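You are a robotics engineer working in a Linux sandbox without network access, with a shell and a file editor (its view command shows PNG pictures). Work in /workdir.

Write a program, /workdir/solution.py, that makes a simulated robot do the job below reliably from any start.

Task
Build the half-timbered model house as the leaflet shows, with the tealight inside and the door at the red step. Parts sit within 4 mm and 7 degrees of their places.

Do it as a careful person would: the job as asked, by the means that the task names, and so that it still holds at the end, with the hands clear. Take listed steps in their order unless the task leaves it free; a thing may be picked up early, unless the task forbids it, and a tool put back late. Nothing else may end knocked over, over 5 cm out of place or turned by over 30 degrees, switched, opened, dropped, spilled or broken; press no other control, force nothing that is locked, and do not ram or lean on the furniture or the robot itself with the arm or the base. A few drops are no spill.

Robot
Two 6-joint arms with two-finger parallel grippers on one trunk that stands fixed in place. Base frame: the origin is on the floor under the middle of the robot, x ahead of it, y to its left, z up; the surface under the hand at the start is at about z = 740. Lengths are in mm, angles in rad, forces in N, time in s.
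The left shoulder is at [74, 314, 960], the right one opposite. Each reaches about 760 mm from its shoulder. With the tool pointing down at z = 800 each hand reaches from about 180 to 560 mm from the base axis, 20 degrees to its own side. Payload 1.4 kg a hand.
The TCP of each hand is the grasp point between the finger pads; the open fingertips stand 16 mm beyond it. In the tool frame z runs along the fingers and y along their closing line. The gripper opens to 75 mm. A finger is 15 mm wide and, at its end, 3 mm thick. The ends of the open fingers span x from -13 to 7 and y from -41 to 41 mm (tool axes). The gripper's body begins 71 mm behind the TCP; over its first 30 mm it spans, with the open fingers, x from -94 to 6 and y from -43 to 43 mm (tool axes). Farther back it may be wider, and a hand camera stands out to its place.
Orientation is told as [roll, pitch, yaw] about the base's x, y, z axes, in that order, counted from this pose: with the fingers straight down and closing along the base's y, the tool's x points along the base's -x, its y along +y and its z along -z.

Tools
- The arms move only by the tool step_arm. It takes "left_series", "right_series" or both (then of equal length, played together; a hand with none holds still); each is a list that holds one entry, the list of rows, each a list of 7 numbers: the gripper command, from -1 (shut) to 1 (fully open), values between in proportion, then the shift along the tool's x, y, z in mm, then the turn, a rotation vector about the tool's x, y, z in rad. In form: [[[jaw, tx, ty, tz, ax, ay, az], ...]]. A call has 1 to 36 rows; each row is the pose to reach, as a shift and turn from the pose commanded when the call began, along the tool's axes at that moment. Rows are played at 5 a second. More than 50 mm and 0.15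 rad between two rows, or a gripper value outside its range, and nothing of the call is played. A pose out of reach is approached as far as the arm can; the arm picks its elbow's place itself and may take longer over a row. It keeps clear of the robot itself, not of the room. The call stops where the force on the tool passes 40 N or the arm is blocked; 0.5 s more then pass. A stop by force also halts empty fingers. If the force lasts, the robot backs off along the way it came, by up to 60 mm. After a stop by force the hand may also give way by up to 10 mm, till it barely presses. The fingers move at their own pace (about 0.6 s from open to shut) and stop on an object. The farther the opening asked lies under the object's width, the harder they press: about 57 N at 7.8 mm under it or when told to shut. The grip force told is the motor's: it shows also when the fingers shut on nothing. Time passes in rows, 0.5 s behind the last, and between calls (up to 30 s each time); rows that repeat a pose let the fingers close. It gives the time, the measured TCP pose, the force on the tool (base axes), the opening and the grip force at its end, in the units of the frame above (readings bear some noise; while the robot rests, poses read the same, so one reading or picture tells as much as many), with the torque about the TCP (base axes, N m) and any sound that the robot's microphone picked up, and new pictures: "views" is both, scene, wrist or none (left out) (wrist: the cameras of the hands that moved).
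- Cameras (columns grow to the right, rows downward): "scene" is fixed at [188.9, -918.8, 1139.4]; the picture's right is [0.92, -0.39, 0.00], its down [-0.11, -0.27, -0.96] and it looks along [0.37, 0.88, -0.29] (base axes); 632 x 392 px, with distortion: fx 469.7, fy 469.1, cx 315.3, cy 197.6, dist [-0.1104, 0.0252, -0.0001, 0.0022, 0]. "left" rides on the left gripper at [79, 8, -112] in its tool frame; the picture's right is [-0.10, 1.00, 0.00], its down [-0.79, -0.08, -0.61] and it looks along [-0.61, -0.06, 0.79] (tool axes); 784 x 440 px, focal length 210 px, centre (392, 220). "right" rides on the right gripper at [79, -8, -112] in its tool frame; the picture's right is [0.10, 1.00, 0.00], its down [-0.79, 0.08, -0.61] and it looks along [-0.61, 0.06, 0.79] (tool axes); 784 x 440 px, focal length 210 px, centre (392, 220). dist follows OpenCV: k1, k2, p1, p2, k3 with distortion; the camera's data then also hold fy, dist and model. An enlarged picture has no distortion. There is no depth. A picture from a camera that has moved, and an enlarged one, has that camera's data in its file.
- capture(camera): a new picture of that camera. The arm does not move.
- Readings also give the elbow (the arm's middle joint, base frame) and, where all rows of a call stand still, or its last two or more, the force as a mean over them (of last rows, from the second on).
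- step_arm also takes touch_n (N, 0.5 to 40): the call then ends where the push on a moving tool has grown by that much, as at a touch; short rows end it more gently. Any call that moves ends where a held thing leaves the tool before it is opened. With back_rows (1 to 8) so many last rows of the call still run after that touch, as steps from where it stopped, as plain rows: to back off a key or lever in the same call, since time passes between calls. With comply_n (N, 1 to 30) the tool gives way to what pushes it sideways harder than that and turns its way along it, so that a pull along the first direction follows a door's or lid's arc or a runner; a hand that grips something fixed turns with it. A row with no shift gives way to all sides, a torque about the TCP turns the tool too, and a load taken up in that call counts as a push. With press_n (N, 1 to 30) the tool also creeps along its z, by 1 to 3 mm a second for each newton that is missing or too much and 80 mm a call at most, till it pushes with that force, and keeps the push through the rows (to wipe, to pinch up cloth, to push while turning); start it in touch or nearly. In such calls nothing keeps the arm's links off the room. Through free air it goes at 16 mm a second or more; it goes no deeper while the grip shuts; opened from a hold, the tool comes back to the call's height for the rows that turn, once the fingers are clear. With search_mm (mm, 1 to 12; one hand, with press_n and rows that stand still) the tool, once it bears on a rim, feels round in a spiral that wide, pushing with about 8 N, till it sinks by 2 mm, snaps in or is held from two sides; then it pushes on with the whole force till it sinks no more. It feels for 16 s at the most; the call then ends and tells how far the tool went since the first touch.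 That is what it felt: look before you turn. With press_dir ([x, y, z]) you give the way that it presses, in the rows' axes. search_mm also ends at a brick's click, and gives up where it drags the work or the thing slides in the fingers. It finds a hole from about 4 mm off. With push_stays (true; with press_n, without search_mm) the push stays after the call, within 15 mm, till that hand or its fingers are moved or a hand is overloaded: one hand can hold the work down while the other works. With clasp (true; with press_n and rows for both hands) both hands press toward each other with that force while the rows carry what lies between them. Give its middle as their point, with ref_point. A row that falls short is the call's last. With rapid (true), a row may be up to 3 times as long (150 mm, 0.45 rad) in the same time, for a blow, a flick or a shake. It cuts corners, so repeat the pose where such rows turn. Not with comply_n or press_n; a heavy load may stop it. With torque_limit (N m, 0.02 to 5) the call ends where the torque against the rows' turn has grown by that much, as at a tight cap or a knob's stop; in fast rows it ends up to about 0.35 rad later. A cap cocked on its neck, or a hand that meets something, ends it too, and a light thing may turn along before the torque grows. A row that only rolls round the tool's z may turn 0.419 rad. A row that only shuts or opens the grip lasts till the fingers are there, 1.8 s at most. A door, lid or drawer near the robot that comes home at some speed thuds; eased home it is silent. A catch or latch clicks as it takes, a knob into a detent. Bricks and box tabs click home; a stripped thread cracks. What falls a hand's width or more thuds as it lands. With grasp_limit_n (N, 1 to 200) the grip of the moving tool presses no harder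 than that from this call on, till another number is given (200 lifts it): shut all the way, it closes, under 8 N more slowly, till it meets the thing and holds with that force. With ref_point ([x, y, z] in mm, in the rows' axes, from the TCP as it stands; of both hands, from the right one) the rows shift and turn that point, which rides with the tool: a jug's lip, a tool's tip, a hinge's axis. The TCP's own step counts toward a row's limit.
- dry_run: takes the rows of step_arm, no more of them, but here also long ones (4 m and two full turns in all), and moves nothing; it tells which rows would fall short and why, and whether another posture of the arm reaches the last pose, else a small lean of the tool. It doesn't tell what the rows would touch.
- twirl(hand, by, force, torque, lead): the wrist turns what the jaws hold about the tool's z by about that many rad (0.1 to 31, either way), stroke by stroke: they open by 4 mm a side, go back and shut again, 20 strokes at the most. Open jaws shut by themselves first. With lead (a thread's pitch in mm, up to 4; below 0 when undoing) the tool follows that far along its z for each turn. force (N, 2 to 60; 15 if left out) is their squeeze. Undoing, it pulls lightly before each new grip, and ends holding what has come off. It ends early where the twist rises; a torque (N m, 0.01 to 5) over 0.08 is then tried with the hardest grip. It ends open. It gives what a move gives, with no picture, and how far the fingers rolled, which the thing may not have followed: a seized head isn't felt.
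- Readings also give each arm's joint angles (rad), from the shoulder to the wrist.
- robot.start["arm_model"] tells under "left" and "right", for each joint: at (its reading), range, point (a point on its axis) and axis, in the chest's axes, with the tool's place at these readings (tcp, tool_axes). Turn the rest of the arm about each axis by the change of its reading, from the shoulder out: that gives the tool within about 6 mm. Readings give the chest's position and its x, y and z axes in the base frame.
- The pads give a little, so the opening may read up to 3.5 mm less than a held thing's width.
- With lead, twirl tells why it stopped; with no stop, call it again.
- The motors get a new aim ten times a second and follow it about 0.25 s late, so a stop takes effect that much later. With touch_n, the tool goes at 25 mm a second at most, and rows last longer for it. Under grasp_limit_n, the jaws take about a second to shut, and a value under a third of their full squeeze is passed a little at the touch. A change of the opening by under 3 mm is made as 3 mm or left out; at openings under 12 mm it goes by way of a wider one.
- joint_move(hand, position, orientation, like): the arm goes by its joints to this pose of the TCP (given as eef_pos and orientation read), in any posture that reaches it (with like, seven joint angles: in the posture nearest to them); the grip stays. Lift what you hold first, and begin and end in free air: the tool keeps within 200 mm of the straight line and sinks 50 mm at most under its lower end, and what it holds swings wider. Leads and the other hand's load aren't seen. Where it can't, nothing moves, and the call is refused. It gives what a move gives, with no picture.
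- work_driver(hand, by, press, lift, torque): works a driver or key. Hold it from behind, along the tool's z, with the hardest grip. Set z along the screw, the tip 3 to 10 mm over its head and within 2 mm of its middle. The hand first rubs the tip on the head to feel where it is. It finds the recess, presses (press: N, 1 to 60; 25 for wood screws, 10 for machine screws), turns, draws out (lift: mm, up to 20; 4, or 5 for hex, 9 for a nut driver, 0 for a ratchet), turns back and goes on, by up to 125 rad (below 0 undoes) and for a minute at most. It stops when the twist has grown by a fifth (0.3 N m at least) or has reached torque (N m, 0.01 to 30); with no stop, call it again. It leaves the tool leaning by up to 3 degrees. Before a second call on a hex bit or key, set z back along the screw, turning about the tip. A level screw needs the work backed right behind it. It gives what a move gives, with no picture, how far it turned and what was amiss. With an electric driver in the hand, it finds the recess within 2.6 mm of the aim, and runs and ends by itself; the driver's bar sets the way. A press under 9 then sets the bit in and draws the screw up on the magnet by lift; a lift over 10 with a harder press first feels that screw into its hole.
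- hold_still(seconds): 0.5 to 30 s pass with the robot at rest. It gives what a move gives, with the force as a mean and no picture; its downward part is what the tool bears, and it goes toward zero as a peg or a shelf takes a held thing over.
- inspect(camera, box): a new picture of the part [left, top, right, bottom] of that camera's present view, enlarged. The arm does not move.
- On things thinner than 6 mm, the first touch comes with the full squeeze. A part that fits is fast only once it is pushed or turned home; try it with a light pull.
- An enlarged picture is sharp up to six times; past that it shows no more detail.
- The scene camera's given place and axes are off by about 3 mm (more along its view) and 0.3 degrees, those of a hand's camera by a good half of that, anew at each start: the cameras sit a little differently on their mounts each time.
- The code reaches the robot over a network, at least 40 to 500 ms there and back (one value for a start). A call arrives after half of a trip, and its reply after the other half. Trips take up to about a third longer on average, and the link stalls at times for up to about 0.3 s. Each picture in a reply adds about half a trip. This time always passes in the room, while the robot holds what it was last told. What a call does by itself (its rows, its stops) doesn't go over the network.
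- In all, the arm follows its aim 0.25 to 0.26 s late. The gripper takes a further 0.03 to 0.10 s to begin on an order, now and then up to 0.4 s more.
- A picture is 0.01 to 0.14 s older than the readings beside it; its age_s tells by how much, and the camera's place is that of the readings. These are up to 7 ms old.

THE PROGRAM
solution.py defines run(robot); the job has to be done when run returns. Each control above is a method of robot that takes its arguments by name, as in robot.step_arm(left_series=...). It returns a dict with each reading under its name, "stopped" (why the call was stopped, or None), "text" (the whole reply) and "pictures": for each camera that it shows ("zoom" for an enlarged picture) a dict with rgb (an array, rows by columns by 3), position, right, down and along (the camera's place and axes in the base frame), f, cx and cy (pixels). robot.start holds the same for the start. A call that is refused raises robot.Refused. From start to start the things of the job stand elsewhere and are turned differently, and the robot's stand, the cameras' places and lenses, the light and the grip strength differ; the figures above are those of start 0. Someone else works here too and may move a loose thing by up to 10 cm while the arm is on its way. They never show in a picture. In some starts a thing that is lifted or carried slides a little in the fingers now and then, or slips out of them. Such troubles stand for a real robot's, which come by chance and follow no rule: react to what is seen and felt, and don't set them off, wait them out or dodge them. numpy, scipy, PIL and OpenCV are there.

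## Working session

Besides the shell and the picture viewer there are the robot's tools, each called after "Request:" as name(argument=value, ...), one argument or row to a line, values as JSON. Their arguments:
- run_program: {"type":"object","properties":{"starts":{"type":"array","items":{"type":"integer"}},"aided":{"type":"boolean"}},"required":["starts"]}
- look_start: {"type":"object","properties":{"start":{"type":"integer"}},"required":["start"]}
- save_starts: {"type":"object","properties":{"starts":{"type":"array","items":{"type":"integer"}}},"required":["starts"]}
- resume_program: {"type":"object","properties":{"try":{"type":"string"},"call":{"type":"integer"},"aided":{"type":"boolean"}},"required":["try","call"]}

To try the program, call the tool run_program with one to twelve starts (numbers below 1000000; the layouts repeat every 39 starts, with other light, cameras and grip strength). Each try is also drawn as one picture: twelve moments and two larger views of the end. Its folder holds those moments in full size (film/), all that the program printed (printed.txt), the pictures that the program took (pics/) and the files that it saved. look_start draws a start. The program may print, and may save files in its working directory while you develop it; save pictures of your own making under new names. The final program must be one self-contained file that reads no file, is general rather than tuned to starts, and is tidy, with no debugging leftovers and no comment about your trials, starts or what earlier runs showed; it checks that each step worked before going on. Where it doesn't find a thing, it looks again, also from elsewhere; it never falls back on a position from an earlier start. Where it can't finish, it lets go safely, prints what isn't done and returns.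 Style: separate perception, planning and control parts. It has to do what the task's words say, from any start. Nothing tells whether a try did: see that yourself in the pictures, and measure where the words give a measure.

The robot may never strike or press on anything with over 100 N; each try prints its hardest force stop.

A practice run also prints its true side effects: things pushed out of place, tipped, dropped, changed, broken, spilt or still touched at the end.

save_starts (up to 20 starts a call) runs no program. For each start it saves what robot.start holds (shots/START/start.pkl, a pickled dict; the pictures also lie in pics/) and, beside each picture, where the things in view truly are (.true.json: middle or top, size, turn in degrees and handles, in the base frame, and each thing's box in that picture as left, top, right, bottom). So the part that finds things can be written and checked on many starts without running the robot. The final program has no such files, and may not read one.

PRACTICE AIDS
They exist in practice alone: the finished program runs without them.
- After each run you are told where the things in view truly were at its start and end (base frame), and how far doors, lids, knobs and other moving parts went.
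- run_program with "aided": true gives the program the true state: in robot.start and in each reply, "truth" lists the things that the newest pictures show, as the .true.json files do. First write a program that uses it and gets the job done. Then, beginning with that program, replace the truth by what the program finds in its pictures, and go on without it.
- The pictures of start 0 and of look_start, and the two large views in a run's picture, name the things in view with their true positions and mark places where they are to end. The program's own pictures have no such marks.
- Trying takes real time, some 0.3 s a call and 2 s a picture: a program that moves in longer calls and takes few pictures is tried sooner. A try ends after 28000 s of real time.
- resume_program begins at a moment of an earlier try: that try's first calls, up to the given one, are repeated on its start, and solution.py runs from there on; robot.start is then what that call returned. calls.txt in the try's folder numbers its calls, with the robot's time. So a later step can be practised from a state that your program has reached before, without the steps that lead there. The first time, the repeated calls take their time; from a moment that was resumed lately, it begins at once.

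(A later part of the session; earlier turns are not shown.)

```bash
cd /workdir && cat src/55_plan.py
```

```text
# ======================================================================
# Planning: which hand takes a part how, and the ways to and from it
# ======================================================================

LEANS = np.r_[-70:-40:5, -40:40:10, 40:71:5] * DEG
SIDE_LEANS = np.r_[-90, -80, 80, 90] * DEG  # for parts that can come to lie on a side
SLACK_TURNS = np.array([-45, -30, -15, 15, 30, 45]) * DEG  # the closing fingers turn a loose part
SLACK_TILTS = np.array([-9, -6, -3, 3, 6, 9]) * DEG  # a racked part gives way in its slot
REGRASP_COST, SNAG_COST = 2.5, 2.0
OUT_OF_REACH = 12.0  # what a place costs at which a hand can't work
ENTRY_GAP = 3.0
FINGER_GAP, HELD_FINGER_GAP = 0.4, -1.5  # a measured grip may seem to reach into the part
HAND_CORNERS = np.vstack([PALM.corners, CAMERA_MOUNT.corners])


class Goal:
    """A pose for a part on a support (None: the table), which guides it over the given depth."""

    def __init__(self, support, place, depth, final=False):
        self.support, self.place, self.depth, self.final = support, place, depth, final

    @property
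    def pose(self):
        return self.place if self.support is None else self.support.pose @ self.place

    @property
    def way_out(self):
        return self.pose[:3, 2] if self.depth else UP

    def variants(self, kind):
        return [Goal(self.support, self.place @ turn, self.depth, self.final) for turn in kind.turns]


class Grips:
    """Ways to hold a kind of part: the tool's poses in the part's frame, with widths and costs."""

    def __init__(self, kind):
        leans = np.r_[LEANS, SIDE_LEANS if kind.falls and not kind.fallen_holds else []]
        rows = [(point, angle - np.pi / 2 + flip, lean, width, cost, fallen)
                for fallen, holds in enumerate((kind.holds, kind.fallen_holds)) for point, angle, width, cost in holds
                for flip in (0, np.pi) for lean in (leans if width > 10 else LEANS)]
        pads, rolls, leans, self.widths, self.costs, fallen = (np.array(column, float) for column in zip(*rows))
        turns = rot_z(rolls) @ rot_y(leans) @ FINGERS_DOWN
        self.tools = pose(pads - PAD * turns[:, :, 2], turns)
        if kind.fallen_holds:
            self.tools[fallen > 0] = pose(rotation=np.round(kind.falls[0]).T) @ self.tools[fallen > 0]
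        self.pads = apply(self.tools, (0, 0, PAD))
        self.bearings = np.unique(np.round(np.c_[rolls, leans, fallen], 3), axis=0, return_inverse=True)[1].ravel()
        self.makeshift = self.costs >= MAKESHIFT
        self.usual = (np.round(leans / DEG) % 10 == 0) & (self.costs < 0.39)
        self.plain = self.usual & (np.round(leans / DEG) % 20 == 0) & (np.round(rolls / DEG) % 45 == 0)
        self.costs += 0.7 * np.minimum(np.abs(leans) / (45 * DEG), 1.6) ** 2


grips_for = functools.cache(Grips)


def guided_depth(thing):
    """How far a thing has to be drawn out of where it is."""
    if thing.support is None:
        return 0.0
    return thing.kind.depth if thing.support.kind is PLINTH else RACK_DEPTH


def slack_turns(kind):
    """The angles by which the closing fingers may have to turn a loose part, with their costs."""
    return [(0.0, 0.0)] + [(angle, 1.5 + 4.2 * (abs(angle) / kind.slack) ** 1.4) for angle in SLACK_TURNS if abs(angle) < kind.slack + DEG]


def posture_costs(hand, tools, margin=0.0):
    """The cost of reaching each tool pose; infinite where the arm can't."""
    q = joints_for(tools, hand.side)
    costs = np.full(q.shape[:-1], np.inf)
    near = joint_room(q) > -0.12
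    q = q[near]
    room = joint_room(q - hand.error_at(q)) - margin
    costs[near] = np.where(room > 0, 1.5 * np.maximum(1 - room / 0.4, 0) ** 2 + 0.4 * (q[:, 4] - np.pi / 2) ** 2, np.inf)
    return costs


def free_height(depth):
    """About how far a part that is guided over this depth has to rise to be carried off."""
    return depth + (45 if depth > 50 else 18)


def is_like(tools, tool):
    """Which of the tool's poses lie within a finger's length and a few degrees of a given one."""
    cosines = ((tools[..., :3, :3] * tool[:3, :3]).sum((-1, -2)) - 1) / 2
    return (np.linalg.norm(tools[..., :3, 3] - tool[:3, 3], axis=-1) < 30) & (cosines > np.cos(12 * DEG))


def station_costs(room, tools, ways, depth):
    """Rough costs of working at these tool poses, with a part that is guided along the ways."""
    costs = posture_costs(room.hand, shifted(tools, ways * free_height(depth)))
    near = np.isfinite(costs)
    corners = apply(tools[near], HAND_CORNERS)
    clear = (corners[..., 2] - look_up(room.heights, corners)).min(-1) > 0
    clear &= room.link_headroom(chain(joints_for(tools[near], room.hand.side), room.hand.side)[0]) > -8
    costs[near] = np.where(clear, (costs[near] + posture_costs(room.hand, tools[near])) / 2, np.inf)
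    costs[near] += sum(SNAG_COST * is_like(tools[near], snag) for snag in room.hand.snags)
    return costs


def costs_at_rests(room, kind, rests, wanted, slack=0.0):
    """Rough costs of working at each rest with each of the wanted grips."""
    places = np.reshape([rest.pose for rest in rests], (-1, 1, 4, 4))
    places = pose(places[..., :3, 3], rot_z(slack) @ places[..., :3, :3])
    return station_costs(room, places @ grips_for(kind).tools[wanted], UP, 0)


def least_at_rests(rooms, kind, rests, grip_costs):
    """The least rough cost at each rest, given what each grip costs with each hand."""
    return np.hstack([costs_at_rests(room, kind, rests, np.isfinite(costs)) + costs[np.isfinite(costs)]
                      for room, costs in zip(rooms, grip_costs)]).min(1, initial=np.inf)


class Leg:
    """Corners of a way from a station into free air, as shifts of the tool, and the hand's opening on it."""

    def __init__(self, cost=np.inf, corners=(), opening=FULL_OPENING):
        self.cost, self.corners, self.opening = cost, corners, opening


def empty_leg(room, part, tool, openings, stick=(), least=FINGER_GAP):
    """The best way for the hand, bare or with a stick, to a part that stands in the room, or away from it."""
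    across = tool[:3, 1]
    upward = UP if stick else unit(UP - across * across[2])
    directions = [-tool[:3, 2]] + ([upward] if upward @ tool[:3, 2] > -0.97 else [])
    best, crowded = Leg(), room.including(part)
    for (opening, cost), direction in itertools.product(openings, directions):
        bodies = hand_bodies(opening)
        ends, rest = bodies[:2] + list(stick), bodies[2:]
        way = cost < best.cost and crowded.way_to_free_air(tool, np.zeros(3), direction, cover_of(ends + rest), 30)
        if not way:
            continue
        tools = shifted(tool, way[0][1::2])
        cost += np.linalg.norm(way[0][-1]) / 400
        cost += room.tightness(min(room.floor_clearance(rest, tools), clearance(rest, tools, crowded.bodies)), 3.5)
        if cost < best.cost and min(room.floor_clearance(ends, tools) + room.allowance, clearance(ends, tools, [part], least)) > least:
            cost += room.tightness(clearance(ends, tools, room.bodies), 2.0)
            if cost < best.cost:
                best = Leg(cost, [way[0][-1]], opening)
    return best


def laden_leg(room, kind, grip, width, tool, depth):
    """The best way for a hand with a part in it between free air and the part's seat."""
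    held = [(kind.hull, inverse(grip))]
    movers = hand_bodies(width)
    out = (tool @ inverse(grip))[:3, 2] if depth else UP
    home = unit((arm_base(room.hand.side) - tool[:3, 3]) * [1, 1, 0])
    guided = out * (depth + ENTRY_GAP)
    for cost, direction in ((0.0, out), (0.2, unit(UP + 0.5 * home)), (0.4, unit(UP + 1.5 * home))):
        way = room.way_to_free_air(tool, guided, direction, cover_of(movers + held), 10)
        if not way:
            continue
        offsets, entry = way
        tools = shifted(tool, offsets)
        if cost and clearance(held, tools[entry + 1::2], room.bodies) < 1.2:
            continue
        cost += room.tightness(min(room.floor_clearance(movers[2:], tools[:1]), clearance(movers[2:], tools[::2], room.bodies)), 3.5)
        cost += room.tightness(clearance(movers[:2], tools[::2], room.bodies), 2.0)
        if np.isfinite(cost):
            return Leg(cost, [guided, offsets[-1]], width)
    return Leg()


class Taking:
    """A hand takes a part: the grip that it ends with, and the tool's pose on the part as it lies."""

    def __init__(self, room, kind, place, depth, grip, station, width, cost):
        self.hand, self.grip, self.station, self.width = room.hand, grip, station, width
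        tool = place @ station
        slack = gap(grip, station)[1]
        gaps = (FULL_OPENING,) if slack > 12 * DEG else (24, 14)
        self.approach = empty_leg(room, Body(kind.hull, place), tool,
                                  [(min(width + extra, FULL_OPENING), 0.6 * k) for k, extra in enumerate(gaps)])
        self.lift = laden_leg(room, kind, grip, width, tool, depth) if np.isfinite(self.approach.cost) else Leg()
        self.cost = cost + self.approach.cost + self.lift.cost


class Setting:
    """A hand sets a part down at a goal."""

    def __init__(self, room, kind, goal, grip, width, cost=0.0, least=FINGER_GAP):
        self.hand, self.goal, self.grip = room.hand, goal, grip
        tool = goal.pose @ grip
        self.entry = laden_leg(room, kind, grip, width, tool, goal.depth)
        openings = [(min(width + extra, FULL_OPENING), 0.4 * k) for k, extra in enumerate((18, 11))]
        self.retreat = empty_leg(room, Body(kind.hull, goal.pose), tool, openings, (), least) if np.isfinite(self.entry.cost) else Leg()
        self.cost = cost + self.entry.cost + self.retreat.cost


class Takings:
    """All ways for one hand to take a part that lies at a given pose, checked only when asked for."""

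    def __init__(self, room, kind, place, depth, slack=True):
        self.room, self.kind, self.place, self.depth = room, kind, place, depth
        self.grips = grips = grips_for(kind)
        tweaks = [(rot_exp(place[2, :3] * angle), cost) for angle, cost in slack_turns(kind) if slack and depth == 0 or not angle]
        if slack and depth == RACK_DEPTH:
            along = np.cross(grips.tools[:, :3, 1], UP)
            tweaks += [(Rotation.from_rotvec(along * angle).as_matrix(), 0.3 + (angle / (4.5 * DEG)) ** 2) for angle in SLACK_TILTS]
        self.stations = np.array([turned_about(grips.tools, grips.pads, turn) for turn, _ in tweaks])
        self.rough = station_costs(room, place @ self.stations, place[:3, 2] if depth else UP, depth)
        self.rough += grips.costs + np.array([cost for _, cost in tweaks])[:, None]
        self.costs = self.rough.min(0)
        self.checked = {}

    def check(self, number):
        """The best real taking with this grip; its cost replaces the rough one."""
        if number not in self.checked:
            grips = self.grips
            tries = [Taking(self.room, self.kind, self.place, self.depth, grips.tools[number], self.stations[k, number],
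                            grips.widths[number], self.rough[k, number])
                     for k in np.argsort(self.rough[:, number])[:2] if np.isfinite(self.rough[k, number])]
            self.checked[number] = min(tries, key=lambda each: each.cost)
            self.costs[number] = self.checked[number].cost
        return self.checked[number]

    def least_cost(self, most=6):
        for _ in range(most):
            if np.isinf(self.costs.min()) or self.costs.argmin() in self.checked:
                break
            self.check(self.costs.argmin())
        return min((each.cost for each in self.checked.values()), default=np.inf)

    def narrowed(self):
        """Drops all grips but some of different bearings that pass the check, and gives the costs."""
        costs, bearings = np.full_like(self.costs, np.inf), set()
        for number in np.argsort(self.costs)[:np.isfinite(self.costs).sum()]:
            if len(bearings) == 20 or len(self.checked) > (70 if self.place[2, 2] > 0.99 else 400):
                break
            if self.grips.bearings[number] not in bearings and np.isfinite(self.check(number).cost):
                costs[number] = self.costs[number]
                bearings.add(self.grips.bearings[number])
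        self.costs = costs
        return costs


class Settings:
    """All ways for one hand to set a part down at a goal, checked only when asked for."""

    def __init__(self, room, kind, goal, wanted=slice(None)):
        self.room, self.kind, self.goals, self.grips = room, kind, goal.variants(kind), grips_for(kind)
        tools = np.array([each.pose for each in self.goals])[:, None] @ self.grips.tools[wanted]
        self.costs = np.full((len(self.goals), len(self.grips.tools)), np.inf)
        self.costs[:, wanted] = station_costs(room, tools, goal.way_out, goal.depth)
        self.costs[:, self.grips.makeshift & goal.final] = np.inf
        self.checked = {}

    def check(self, turn, number):
        if (turn, number) not in self.checked:
            self.checked[turn, number] = Setting(self.room, self.kind, self.goals[turn], self.grips.tools[number],
                                                 self.grips.widths[number], self.costs[turn, number])
            self.costs[turn, number] = self.checked[turn, number].cost
        return self.checked[turn, number]

    def narrowed(self):
        """Drops all grips but some of different bearings that pass the check, and gives the least cost of each."""
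        totals, costs, bearings = self.costs + self.grips.costs, np.full_like(self.costs, np.inf), set()
        for turn, number in zip(*np.unravel_index(np.argsort(totals, None)[:np.isfinite(totals).sum()], totals.shape)):
            if len(bearings) == 20 or len(self.checked) > 70:
                break
            if self.grips.bearings[number] not in bearings and np.isfinite(self.check(turn, number).cost):
                costs[turn, number] = self.costs[turn, number]
                bearings.add(self.grips.bearings[number])
        self.costs = costs
        return costs.min(0)


class Transfer:
    def __init__(self, taking=None, setting=None):
        self.taking, self.setting, self.thing = taking, setting, None
        self.cost = np.inf if taking is None else taking.cost + setting.cost


def rough_cost(pairs):
    return min((takings.costs + settings.costs).min() for takings, settings in pairs)


def best_transfer(pairs, most=60, limit=np.inf):
    """The cheapest transfer among pairs of takings and settings of the same hand."""
    best = Transfer()
    for _ in range(most):
        totals = [takings.costs + settings.costs for takings, settings in pairs]
        pick = int(np.argmin([total.min() for total in totals]))
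        if totals[pick].min() >= min(best.cost - 0.5, limit):
            break
        (takings, settings), (turn, number) = pairs[pick], np.unravel_index(totals[pick].argmin(), totals[pick].shape)
        if np.isfinite(takings.check(number).cost):
            best = min(best, Transfer(takings.check(number), settings.check(turn, number)), key=lambda each: each.cost)
    return best


class Planner:
    def __init__(self, world):
        self.world, self.ground, self.rng = world, None, np.random.default_rng(0)
        self.waiting = {}  # for each hand, the joint angles at which it waits while the other works
        self.allowance = 0.0

    def standing(self, without=()):
        """The robot's stand and the things, but for some; those in a hand or lost don't count."""
        return [Body(STAND_BERTH, np.eye(4))] + [Body(thing.kind.hull, thing.pose) for thing in self.world.things
                                                 if thing not in without and thing.support not in self.world.hands and thing.known]

    def loose_parts(self):
        return [thing for thing in self.world.things if thing.support is None and thing.known and thing.kind.holds]

    def free_table(self, bodies, overhang):
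        """How far each cell of the map lies from these bodies, from foreign things and from the table's edge."""
        return np.minimum(distance_within(Room(None, self.ground.heights, bodies).heights <= TABLE_Z),
                          self.ground.inland + overhang)

    def room(self, hand, without=(), other_joints=()):
        """The room for one hand, without some things; the other arm waits, or stands in each of the given postures."""
        other = self.world.other(hand)
        bodies = self.standing(without) + [Body(PILLAR, pose(arm_base(other.side)))]
        movers = [(HAND_BERTH, np.eye(4))] + [(thing.kind.hull, thing.place) for thing in self.world.riders(other)]
        for joints in other_joints or [self.waiting[other]]:
            points, _, tool = chain(joints, other.side)
            bodies += [Body(shape, tool @ inner) for shape, inner in movers]
            bodies += [Body(LINK_BERTH, pose(centre)) for centre in link_balls(points)]
        return Room(hand, self.ground.heights, bodies, allowance=self.allowance)

    def room_beside(self, hand, thing, tool, width):
        """The room for a hand that works on a part in the other hand, whose tool stands at this pose."""
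        room = self.room(hand, [thing], [joints_for(tool, -hand.side)])
        other = [Body(shape, tool @ inner) for shape, inner in hand_bodies(width, FINGER_BERTHS)]
        return Room(hand, room.floor, self.standing([thing]) + other, room.heights)

    def takings(self, thing):
        return [Takings(self.room(hand, [thing]), thing.kind, thing.pose, guided_depth(thing)) for hand in self.world.hands]

    @staticmethod
    def pairs(all_takings, goal):
        return [(takings, Settings(takings.room, takings.kind, goal, np.isfinite(takings.costs))) for takings in all_takings]

    def next_transfer(self, things, goals):
        """Which of the like things to move next, toward which of the goals, and how; None if there is no way."""
        kind, takings = things[0].kind, [self.takings(thing) for thing in things]
        pairs = [[self.pairs(each, goal) for goal in goals] for each in takings]
        to_take = [min(OUT_OF_REACH, *(each.costs.min() for each in both)) for both in takings]
        to_set = [min(OUT_OF_REACH, *((Settings(each.room, kind, goal).costs + each.grips.costs).min() for each in takings[0]))
                  for goal in goals]
        rough = np.minimum([[rough_cost(each) for each in row] for row in pairs], np.add.outer(to_take, to_set) + 2 * REGRASP_COST)
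        matched = sorted(zip(*linear_sum_assignment(rough ** 2)), key=lambda match: rough[match])
        best = Transfer()
        for i, j in matched:
            transfer = best_transfer(pairs[i][j], limit=best.cost)
            if transfer.cost < best.cost:
                best, transfer.thing = transfer, things[i]
            if best.cost < 2 * REGRASP_COST:
                return best
        others = sorted(set(np.ndindex(rough.shape)) - set(matched), key=lambda match: rough[match])
        for i, j in matched + others[:4] * (best.thing is None):
            transfer = best_transfer(pairs[i][j])
            cost, transfer = min((transfer.cost, transfer), self.regrasp(things[i], takings[i], goals[j], best.cost), key=lambda each: each[0])
            if cost < best.cost:
                transfer.thing = things[i]
                return transfer
        return best if best.thing else None

    def rests_for(self, thing, bodies):
        """Goals at which a part can be left for a new grip: in a rack, upright on the table, or lying as it has fallen."""
        kind, loose = thing.kind, thing.support is None
        racks = [(rack, place) for rack in self.world.things for racked, place in RACKED.get(rack.kind, ())
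                 if np.allclose(racked.hull.high[:2], kind.hull.high[:2]) and kind.depth == racked.depth]
        turns = np.arange(0, 4, 1 if kind.stand else 2) * np.pi / 2
        rests = [Goal(rack, place @ pose(rotation=rot_z(turn)), RACK_DEPTH) for rack, place in racks for turn in turns
                 if all(gap(rider.place, place)[0] > 15 for rider in self.world.riders(rack) if rider is not thing)]
        if not racks or loose and not kind.stand:
            rests += self.table_rests(kind, bodies)
        if loose and thing.pose[2, 2] < 0.9 and kind.falls:
            sides = [fall @ turn[:3, :3] for fall in kind.falls for turn in kind.turns]
            rests += self.table_rests(kind, bodies, max(sides, key=lambda side: side[2] @ thing.pose[2, :3]))
        return rests

    def table_rests(self, kind, bodies, turn=np.eye(3)):
        """Free spots on the table, with as many in a narrow nook as in a like patch of open room."""
        free, count = self.free_table(bodies, 3), 80000
        places = pose(self.rng.uniform((200, -620, 0), (720, 620, 0), (count, 3)), rot_z(self.rng.uniform(-np.pi, np.pi, count)))
        places = places @ kind.lying(turn, TABLE_Z)
        places = places[look_up(free, apply(places, kind.hull.solids[0].corners)).min(1) > 15]
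        _, patches, crowds = np.unique(np.round(spot_of(places) / 50), return_inverse=True, return_counts=True)
        places = places[np.argsort(self.rng.random(len(places)) * crowds[patches])[:3000]]
        return [Goal(None, place, 0.0) for place in places[look_up(free, apply(places, kind.hull.cover)).min(1) > 15]]

    def shortlist(self, costs, count):
        """The numbers of some low costs: the lowest first, and then more and more widely picked ones."""
        luck = self.rng.gumbel(size=len(costs))
        picks = np.concatenate([np.argsort(costs - weight * luck)[:count // 3] for weight in (0, 0.3, 1)])
        return [number for number in dict.fromkeys(picks) if np.isfinite(costs[number])]

    def regrasp(self, thing, takings, goal, limit=np.inf):
        """The cost of reaching a goal by way of one rest, or else of a few, and the transfer to the first."""
        kind, rests = thing.kind, self.rests_for(thing, self.standing([thing]))
        grips, rooms = grips_for(kind), [each.room for each in takings]
        finals = [Settings(room, kind, goal) for room in rooms]
        there = least_at_rests(rooms, kind, rests, [each.narrowed() for each in takings])
        onward = least_at_rests(rooms, kind, rests, [each.narrowed() + grips.costs for each in finals]) + REGRASP_COST
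        best = limit, Transfer()
        for k in self.shortlist(there + onward, 18):
            if there[k] + onward[k] < best[0] - 1.5:
                first = best_transfer(self.pairs(takings, rests[k]), 12)
                second = [(Takings(each.room, kind, rests[k].pose, rests[k].depth, False), each) for each in finals]
                if first.cost < best[0]:
                    onward[k] = REGRASP_COST + best_transfer(second, 20).cost
                    best = min(best, (first.cost + onward[k], first), key=lambda each: each[0])
        if np.isinf(best[0]) and np.isfinite(there).any() and np.isfinite(onward).any():
            links = [np.hstack([costs_at_rests(room, kind, rests, grips.usual, angle) + grips.costs[grips.usual] / 2 for room in rooms])
                     + cost for angle, cost in slack_turns(kind)]
            leaving, coming = np.min(links, 0), links[0]
            onward = (leaving + (coming + onward[:, None]).min(0)).min(1) + REGRASP_COST
            for _ in range(2):
                onward = np.minimum(onward, (leaving + (coming + onward[:, None]).min(0)).min(1) + REGRASP_COST)
            for k in self.shortlist(there + onward, 45):
                first = best_transfer(self.pairs(takings, rests[k]), 12)
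                if np.isfinite(first.cost):
                    return first.cost + onward[k], first
        return best

    def clearing(self, thing, kept_free):
        """A transfer that takes a part off some room that is needed, to where it is easy to take again."""
        kind, takings = thing.kind, self.takings(thing)
        grips, rests = grips_for(kind), self.rests_for(thing, self.standing([thing]) + kept_free)
        later = [each.room.including(kept_free[-1]) for each in takings]
        there = least_at_rests([each.room for each in takings], kind, rests, [each.narrowed() for each in takings])
        again = least_at_rests(later, kind, rests, [np.where(grips.plain, grips.costs, np.inf)] * 2)
        best = Transfer()
        for k in self.shortlist(there + np.minimum(again, 8), 12):
            transfer = best_transfer(self.pairs(takings, rests[k]), 12)
            if transfer.cost < best.cost:
                transfer.cost += min(Takings(room, kind, transfer.setting.goal.pose, 0.0, False).least_cost() for room in later)
                best = min(best, transfer, key=lambda each: each.cost)
        best.thing = thing
        return best if np.isfinite(best.cost) else None

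    def setting_for(self, hand, thing, goals):
        """The best way to set down a held thing as it now sits in the fingers."""
        room, grip = self.room(hand), inverse(thing.place)
        costs = np.array([station_costs(room, (goal.pose @ grip)[None], goal.way_out, goal.depth)[0] for goal in goals])
        tries = [Setting(room, thing.kind, goals[k], grip, hand.opening, costs[k], HELD_FINGER_GAP) for k in self.shortlist(costs, 24)]
        return min((each for each in tries if np.isfinite(each.cost)), key=lambda each: each.cost, default=None)
```

```bash
cd /workdir && cat runs/031_start234/printed.txt | cut -c1-200 | uniq -c; echo; cat runs/031_start245/printed.txt | cut -c1-200 | uniq -c; echo; cat dev/pics.py; python3 dev/pics.py 031_start234 -l 95 200 | cut -c1-100
```

```text
      1 Setback: the left arm stopped: stopped in row 11 (left hand): the held thing left the tool; the commanded pose is now the measured one.
      1 Setback: the window panel stands 16.0 mm and 2 degrees off.
      2 Setback: the window panel isn't where it was.
      1 Setback: the window panel stands 4.7 mm and 4 degrees off.
      4 Setback: the window panel isn't where it was.
      1 Setback: the window panel stands 4.3 mm and 3 degrees off.
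      1 Not built in: window panel, door panel, timber frame, gable, gable, ridge beam, roof half, roof half, chimney.

      1 Setback: the brick panel stands 9.4 mm and 15 degrees off.
      1 Setback: the plinth stands elsewhere now.
      1 Setback: the brick panel isn't where it was.
      1 Setback: the brick panel stands 8.7 mm and 19 degrees off.
      1 Setback: the brick panel isn't where it was.
      1 Setback: the brick panel stands 8.7 mm and 4 degrees off.
      2 Setback: the corner post isn't where it was.
      1 Setback: the corner post stands 9.6 mm and 11 degrees off.
      1 Setback: the plinth isn't where it was.
      1 Setback: the corner post has shifted in the fingers.
      2 Setback: the plaster panel isn't where it was.
      1 Not built in: plaster panel, brick panel, window panel, door panel, timber frame, gable, gable, ridge beam, roof half, roof half, chimney.

"""dev/pics.py RUN_startN: lists pictures with calls and times; with picture numbers: tiles them -> v/m.png"""
import cv2,glob,sys,json,numpy as np
d=f'/workdir/runs/{sys.argv[1]}'
fs=sorted(glob.glob(d+'/pics/*_zoom.png'),key=lambda f:int(f.split('/')[-1].split('_')[0]))
ins=[l.split() for l in open(d+'/calls.txt') if 'inspect' in l]
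if len(sys.argv)==2 or sys.argv[2]=='-l':
    a,b=map(int,sys.argv[3:5]) if len(sys.argv)>3 else (0,9999)
    print(len(fs),len(ins))
    for k,(f,l) in enumerate(zip(fs,ins)):
        if a<=k<=b: j=json.load(open(f[:-3]+'json')); print(k,f.split('/')[-1],'c'+l[0],l[1],np.round(j['position']),'z%.1f'%(j['f']/210))
    sys.exit()
ks=[k for a in sys.argv[2:] for k in (range(int(a.split('-')[0]),int(a.split('-')[1])+1) if '-' in a else [int(a)])]
cols=2 if len(ks)<=6 else 3 if len(ks)<=12 else 4; w=1568//cols; h=w*440//784; ims=[]
for k in ks:
    im=cv2.resize(cv2.imread(fs[k]),(w,h),interpolation=cv2.INTER_AREA); im=(255*(im/255.)**0.7).astype(np.uint8)
    if abs(json.load(open(fs[k][:-3]+'json'))['down'][2])>0 and json.load(open(fs[k][:-3]+'json'))['down'][2]>0: im=np.ascontiguousarray(im[::-1,::-1])
    cv2.putText(im,f'{k} c{ins[k][0]} {float(ins[k][1]):.0f}s',(5,18),0,.55,(0,255,255),2); ims.append(im)
while len(ims)%cols: ims.append(0*ims[0])
cv2.imwrite('/workdir/v/m.png',np.vstack([np.hstack(ims[k:k+cols]) for k in range(0,len(ims),cols)]))
162 162
95 312_zoom.png c271 513.1 [ 261. -362. 1101.] z3.5
96 314_zoom.png c273 519.8 [440. 244. 936.] z1.5
97 316_zoom.png c275 522.4 [442. 246. 898.] z1.1
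98 322_zoom.png c280 533.2 [ 261.   39. 1033.] z1.7
99 323_zoom.png c281 534.2 [ 261. -362. 1101.] z2.5
100 325_zoom.png c283 538.1 [ 260.   38. 1019.] z2.6
101 326_zoom.png c284 539.0 [ 261. -362. 1101.] z3.1
102 328_zoom.png c286 543.2 [ 259.   39. 1006.] z2.9
103 329_zoom.png c287 544.1 [ 261. -362. 1101.] z3.3
104 331_zoom.png c289 548.3 [261.  39. 997.] z2.9
105 332_zoom.png c290 549.2 [ 261. -362. 1101.] z3.4
106 345_zoom.png c302 572.1 [260.  39. 953.] z1.7
107 346_zoom.png c303 572.4 [ 261. -362. 1101.] z3.4
108 349_zoom.png c306 581.8 [516. 353. 939.] z1.7
109 351_zoom.png c308 584.4 [520. 354. 899.] z1.6
110 359_zoom.png c315 600.5 [ 297.  191. 1038.] z1.7
111 360_zoom.png c316 601.4 [ 467. -223. 1077.] z2.3
112 362_zoom.png c318 605.6 [ 296.  188. 1022.] z2.5
113 363_zoom.png c319 606.5 [ 467. -223. 1077.] z2.9
114 365_zoom.png c321 610.6 [ 297.  188. 1010.] z2.5
115 366_zoom.png c322 611.6 [ 467. -223. 1078.] z3.0
116 368_zoom.png c324 615.7 [ 296.  188. 1004.] z2.6
117 369_zoom.png c325 616.7 [ 467. -223. 1078.] z3.1
118 384_zoom.png c339 643.7 [295. 189. 960.] z2.0
119 385_zoom.png c340 644.0 [ 467. -223. 1078.] z3.2
120 390_zoom.png c344 658.2 [486. 237. 935.] z1.4
121 392_zoom.png c346 660.9 [487. 237. 897.] z1.2
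122 399_zoom.png c353 676.5 [ 441.  165. 1039.] z1.7
123 400_zoom.png c354 677.6 [ 172. -178. 1068.] z2.5
124 402_zoom.png c356 681.6 [ 442.  163. 1025.] z2.5
125 403_zoom.png c357 682.6 [ 172. -178. 1068.] z3.4
126 405_zoom.png c359 686.8 [ 442.  163. 1012.] z2.5
127 406_zoom.png c360 687.8 [ 172. -178. 1068.] z3.4
128 409_zoom.png c362 692.0 [ 443.  164. 1000.] z2.6
129 410_zoom.png c363 693.0 [ 172. -178. 1068.] z3.4
130 422_zoom.png c375 715.9 [444. 162. 957.] z2.0
131 423_zoom.png c376 716.2 [ 172. -178. 1067.] z3.4
132 428_zoom.png c380 728.7 [376. 147. 934.] z2.2
133 430_zoom.png c382 731.5 [376. 144. 894.] z2.1
134 435_zoom.png c387 740.6 [ 220.  135. 1030.] z2.3
135 436_zoom.png c388 740.8 [ 258. -360. 1100.] z3.0
136 439_zoom.png c391 746.2 [ 226.  138. 1003.] z2.3
137 441_zoom.png c393 749.0 [225. 142. 969.] z2.1
138 446_zoom.png c398 757.0 [ 228.  143. 1004.] z1.7
139 447_zoom.png c399 757.3 [ 258. -360. 1100.] z3.1
140 449_zoom.png c401 761.8 [202. 152. 969.] z2.0
141 451_zoom.png c403 764.7 [202. 156. 932.] z1.7
142 457_zoom.png c408 772.7 [204. 158. 966.] z1.7
143 458_zoom.png c409 773.0 [ 258. -360. 1100.] z3.1
144 460_zoom.png c411 780.4 [ 237.  160. 1009.] z2.4
145 462_zoom.png c413 783.1 [238. 161. 978.] z2.2
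146 468_zoom.png c419 793.3 [ 238.  164. 1007.] z1.7
147 469_zoom.png c420 793.5 [ 258. -360. 1100.] z3.1
148 471_zoom.png c422 800.9 [208. 167. 956.] z2.1
149 473_zoom.png c424 803.6 [204. 166. 925.] z1.8
150 479_zoom.png c429 811.6 [207. 170. 951.] z1.2
151 480_zoom.png c430 811.9 [ 258. -360. 1100.] z3.1
152 482_zoom.png c432 819.4 [ 241.  174. 1006.] z2.4
153 484_zoom.png c434 822.0 [241. 172. 976.] z2.1
154 489_zoom.png c439 829.8 [ 244.  178. 1007.] z1.7
155 490_zoom.png c440 830.1 [ 258. -360. 1100.] z3.1
156 492_zoom.png c442 837.1 [214. 182. 979.] z2.0
157 494_zoom.png c444 840.0 [212. 180. 936.] z1.7
158 496_zoom.png c446 842.8 [213. 185. 977.] z1.8
159 497_zoom.png c447 843.0 [ 258. -360. 1100.] z3.1
160 500_zoom.png c449 854.4 [ 396.  270. 1036.] z1.9
161 502_zoom.png c451 863.0 [ 134.  184. 1062.] z1.9
```

```bash
cd /workdir && python3 dev/pics.py 031_start234 132-143 && cp v/m.png v/m1.png && python3 dev/pics.py 031_start234 144-146 148-150 152-154 158 160 161 && cp v/m.png v/m2.png
```

```text
(no output)
```

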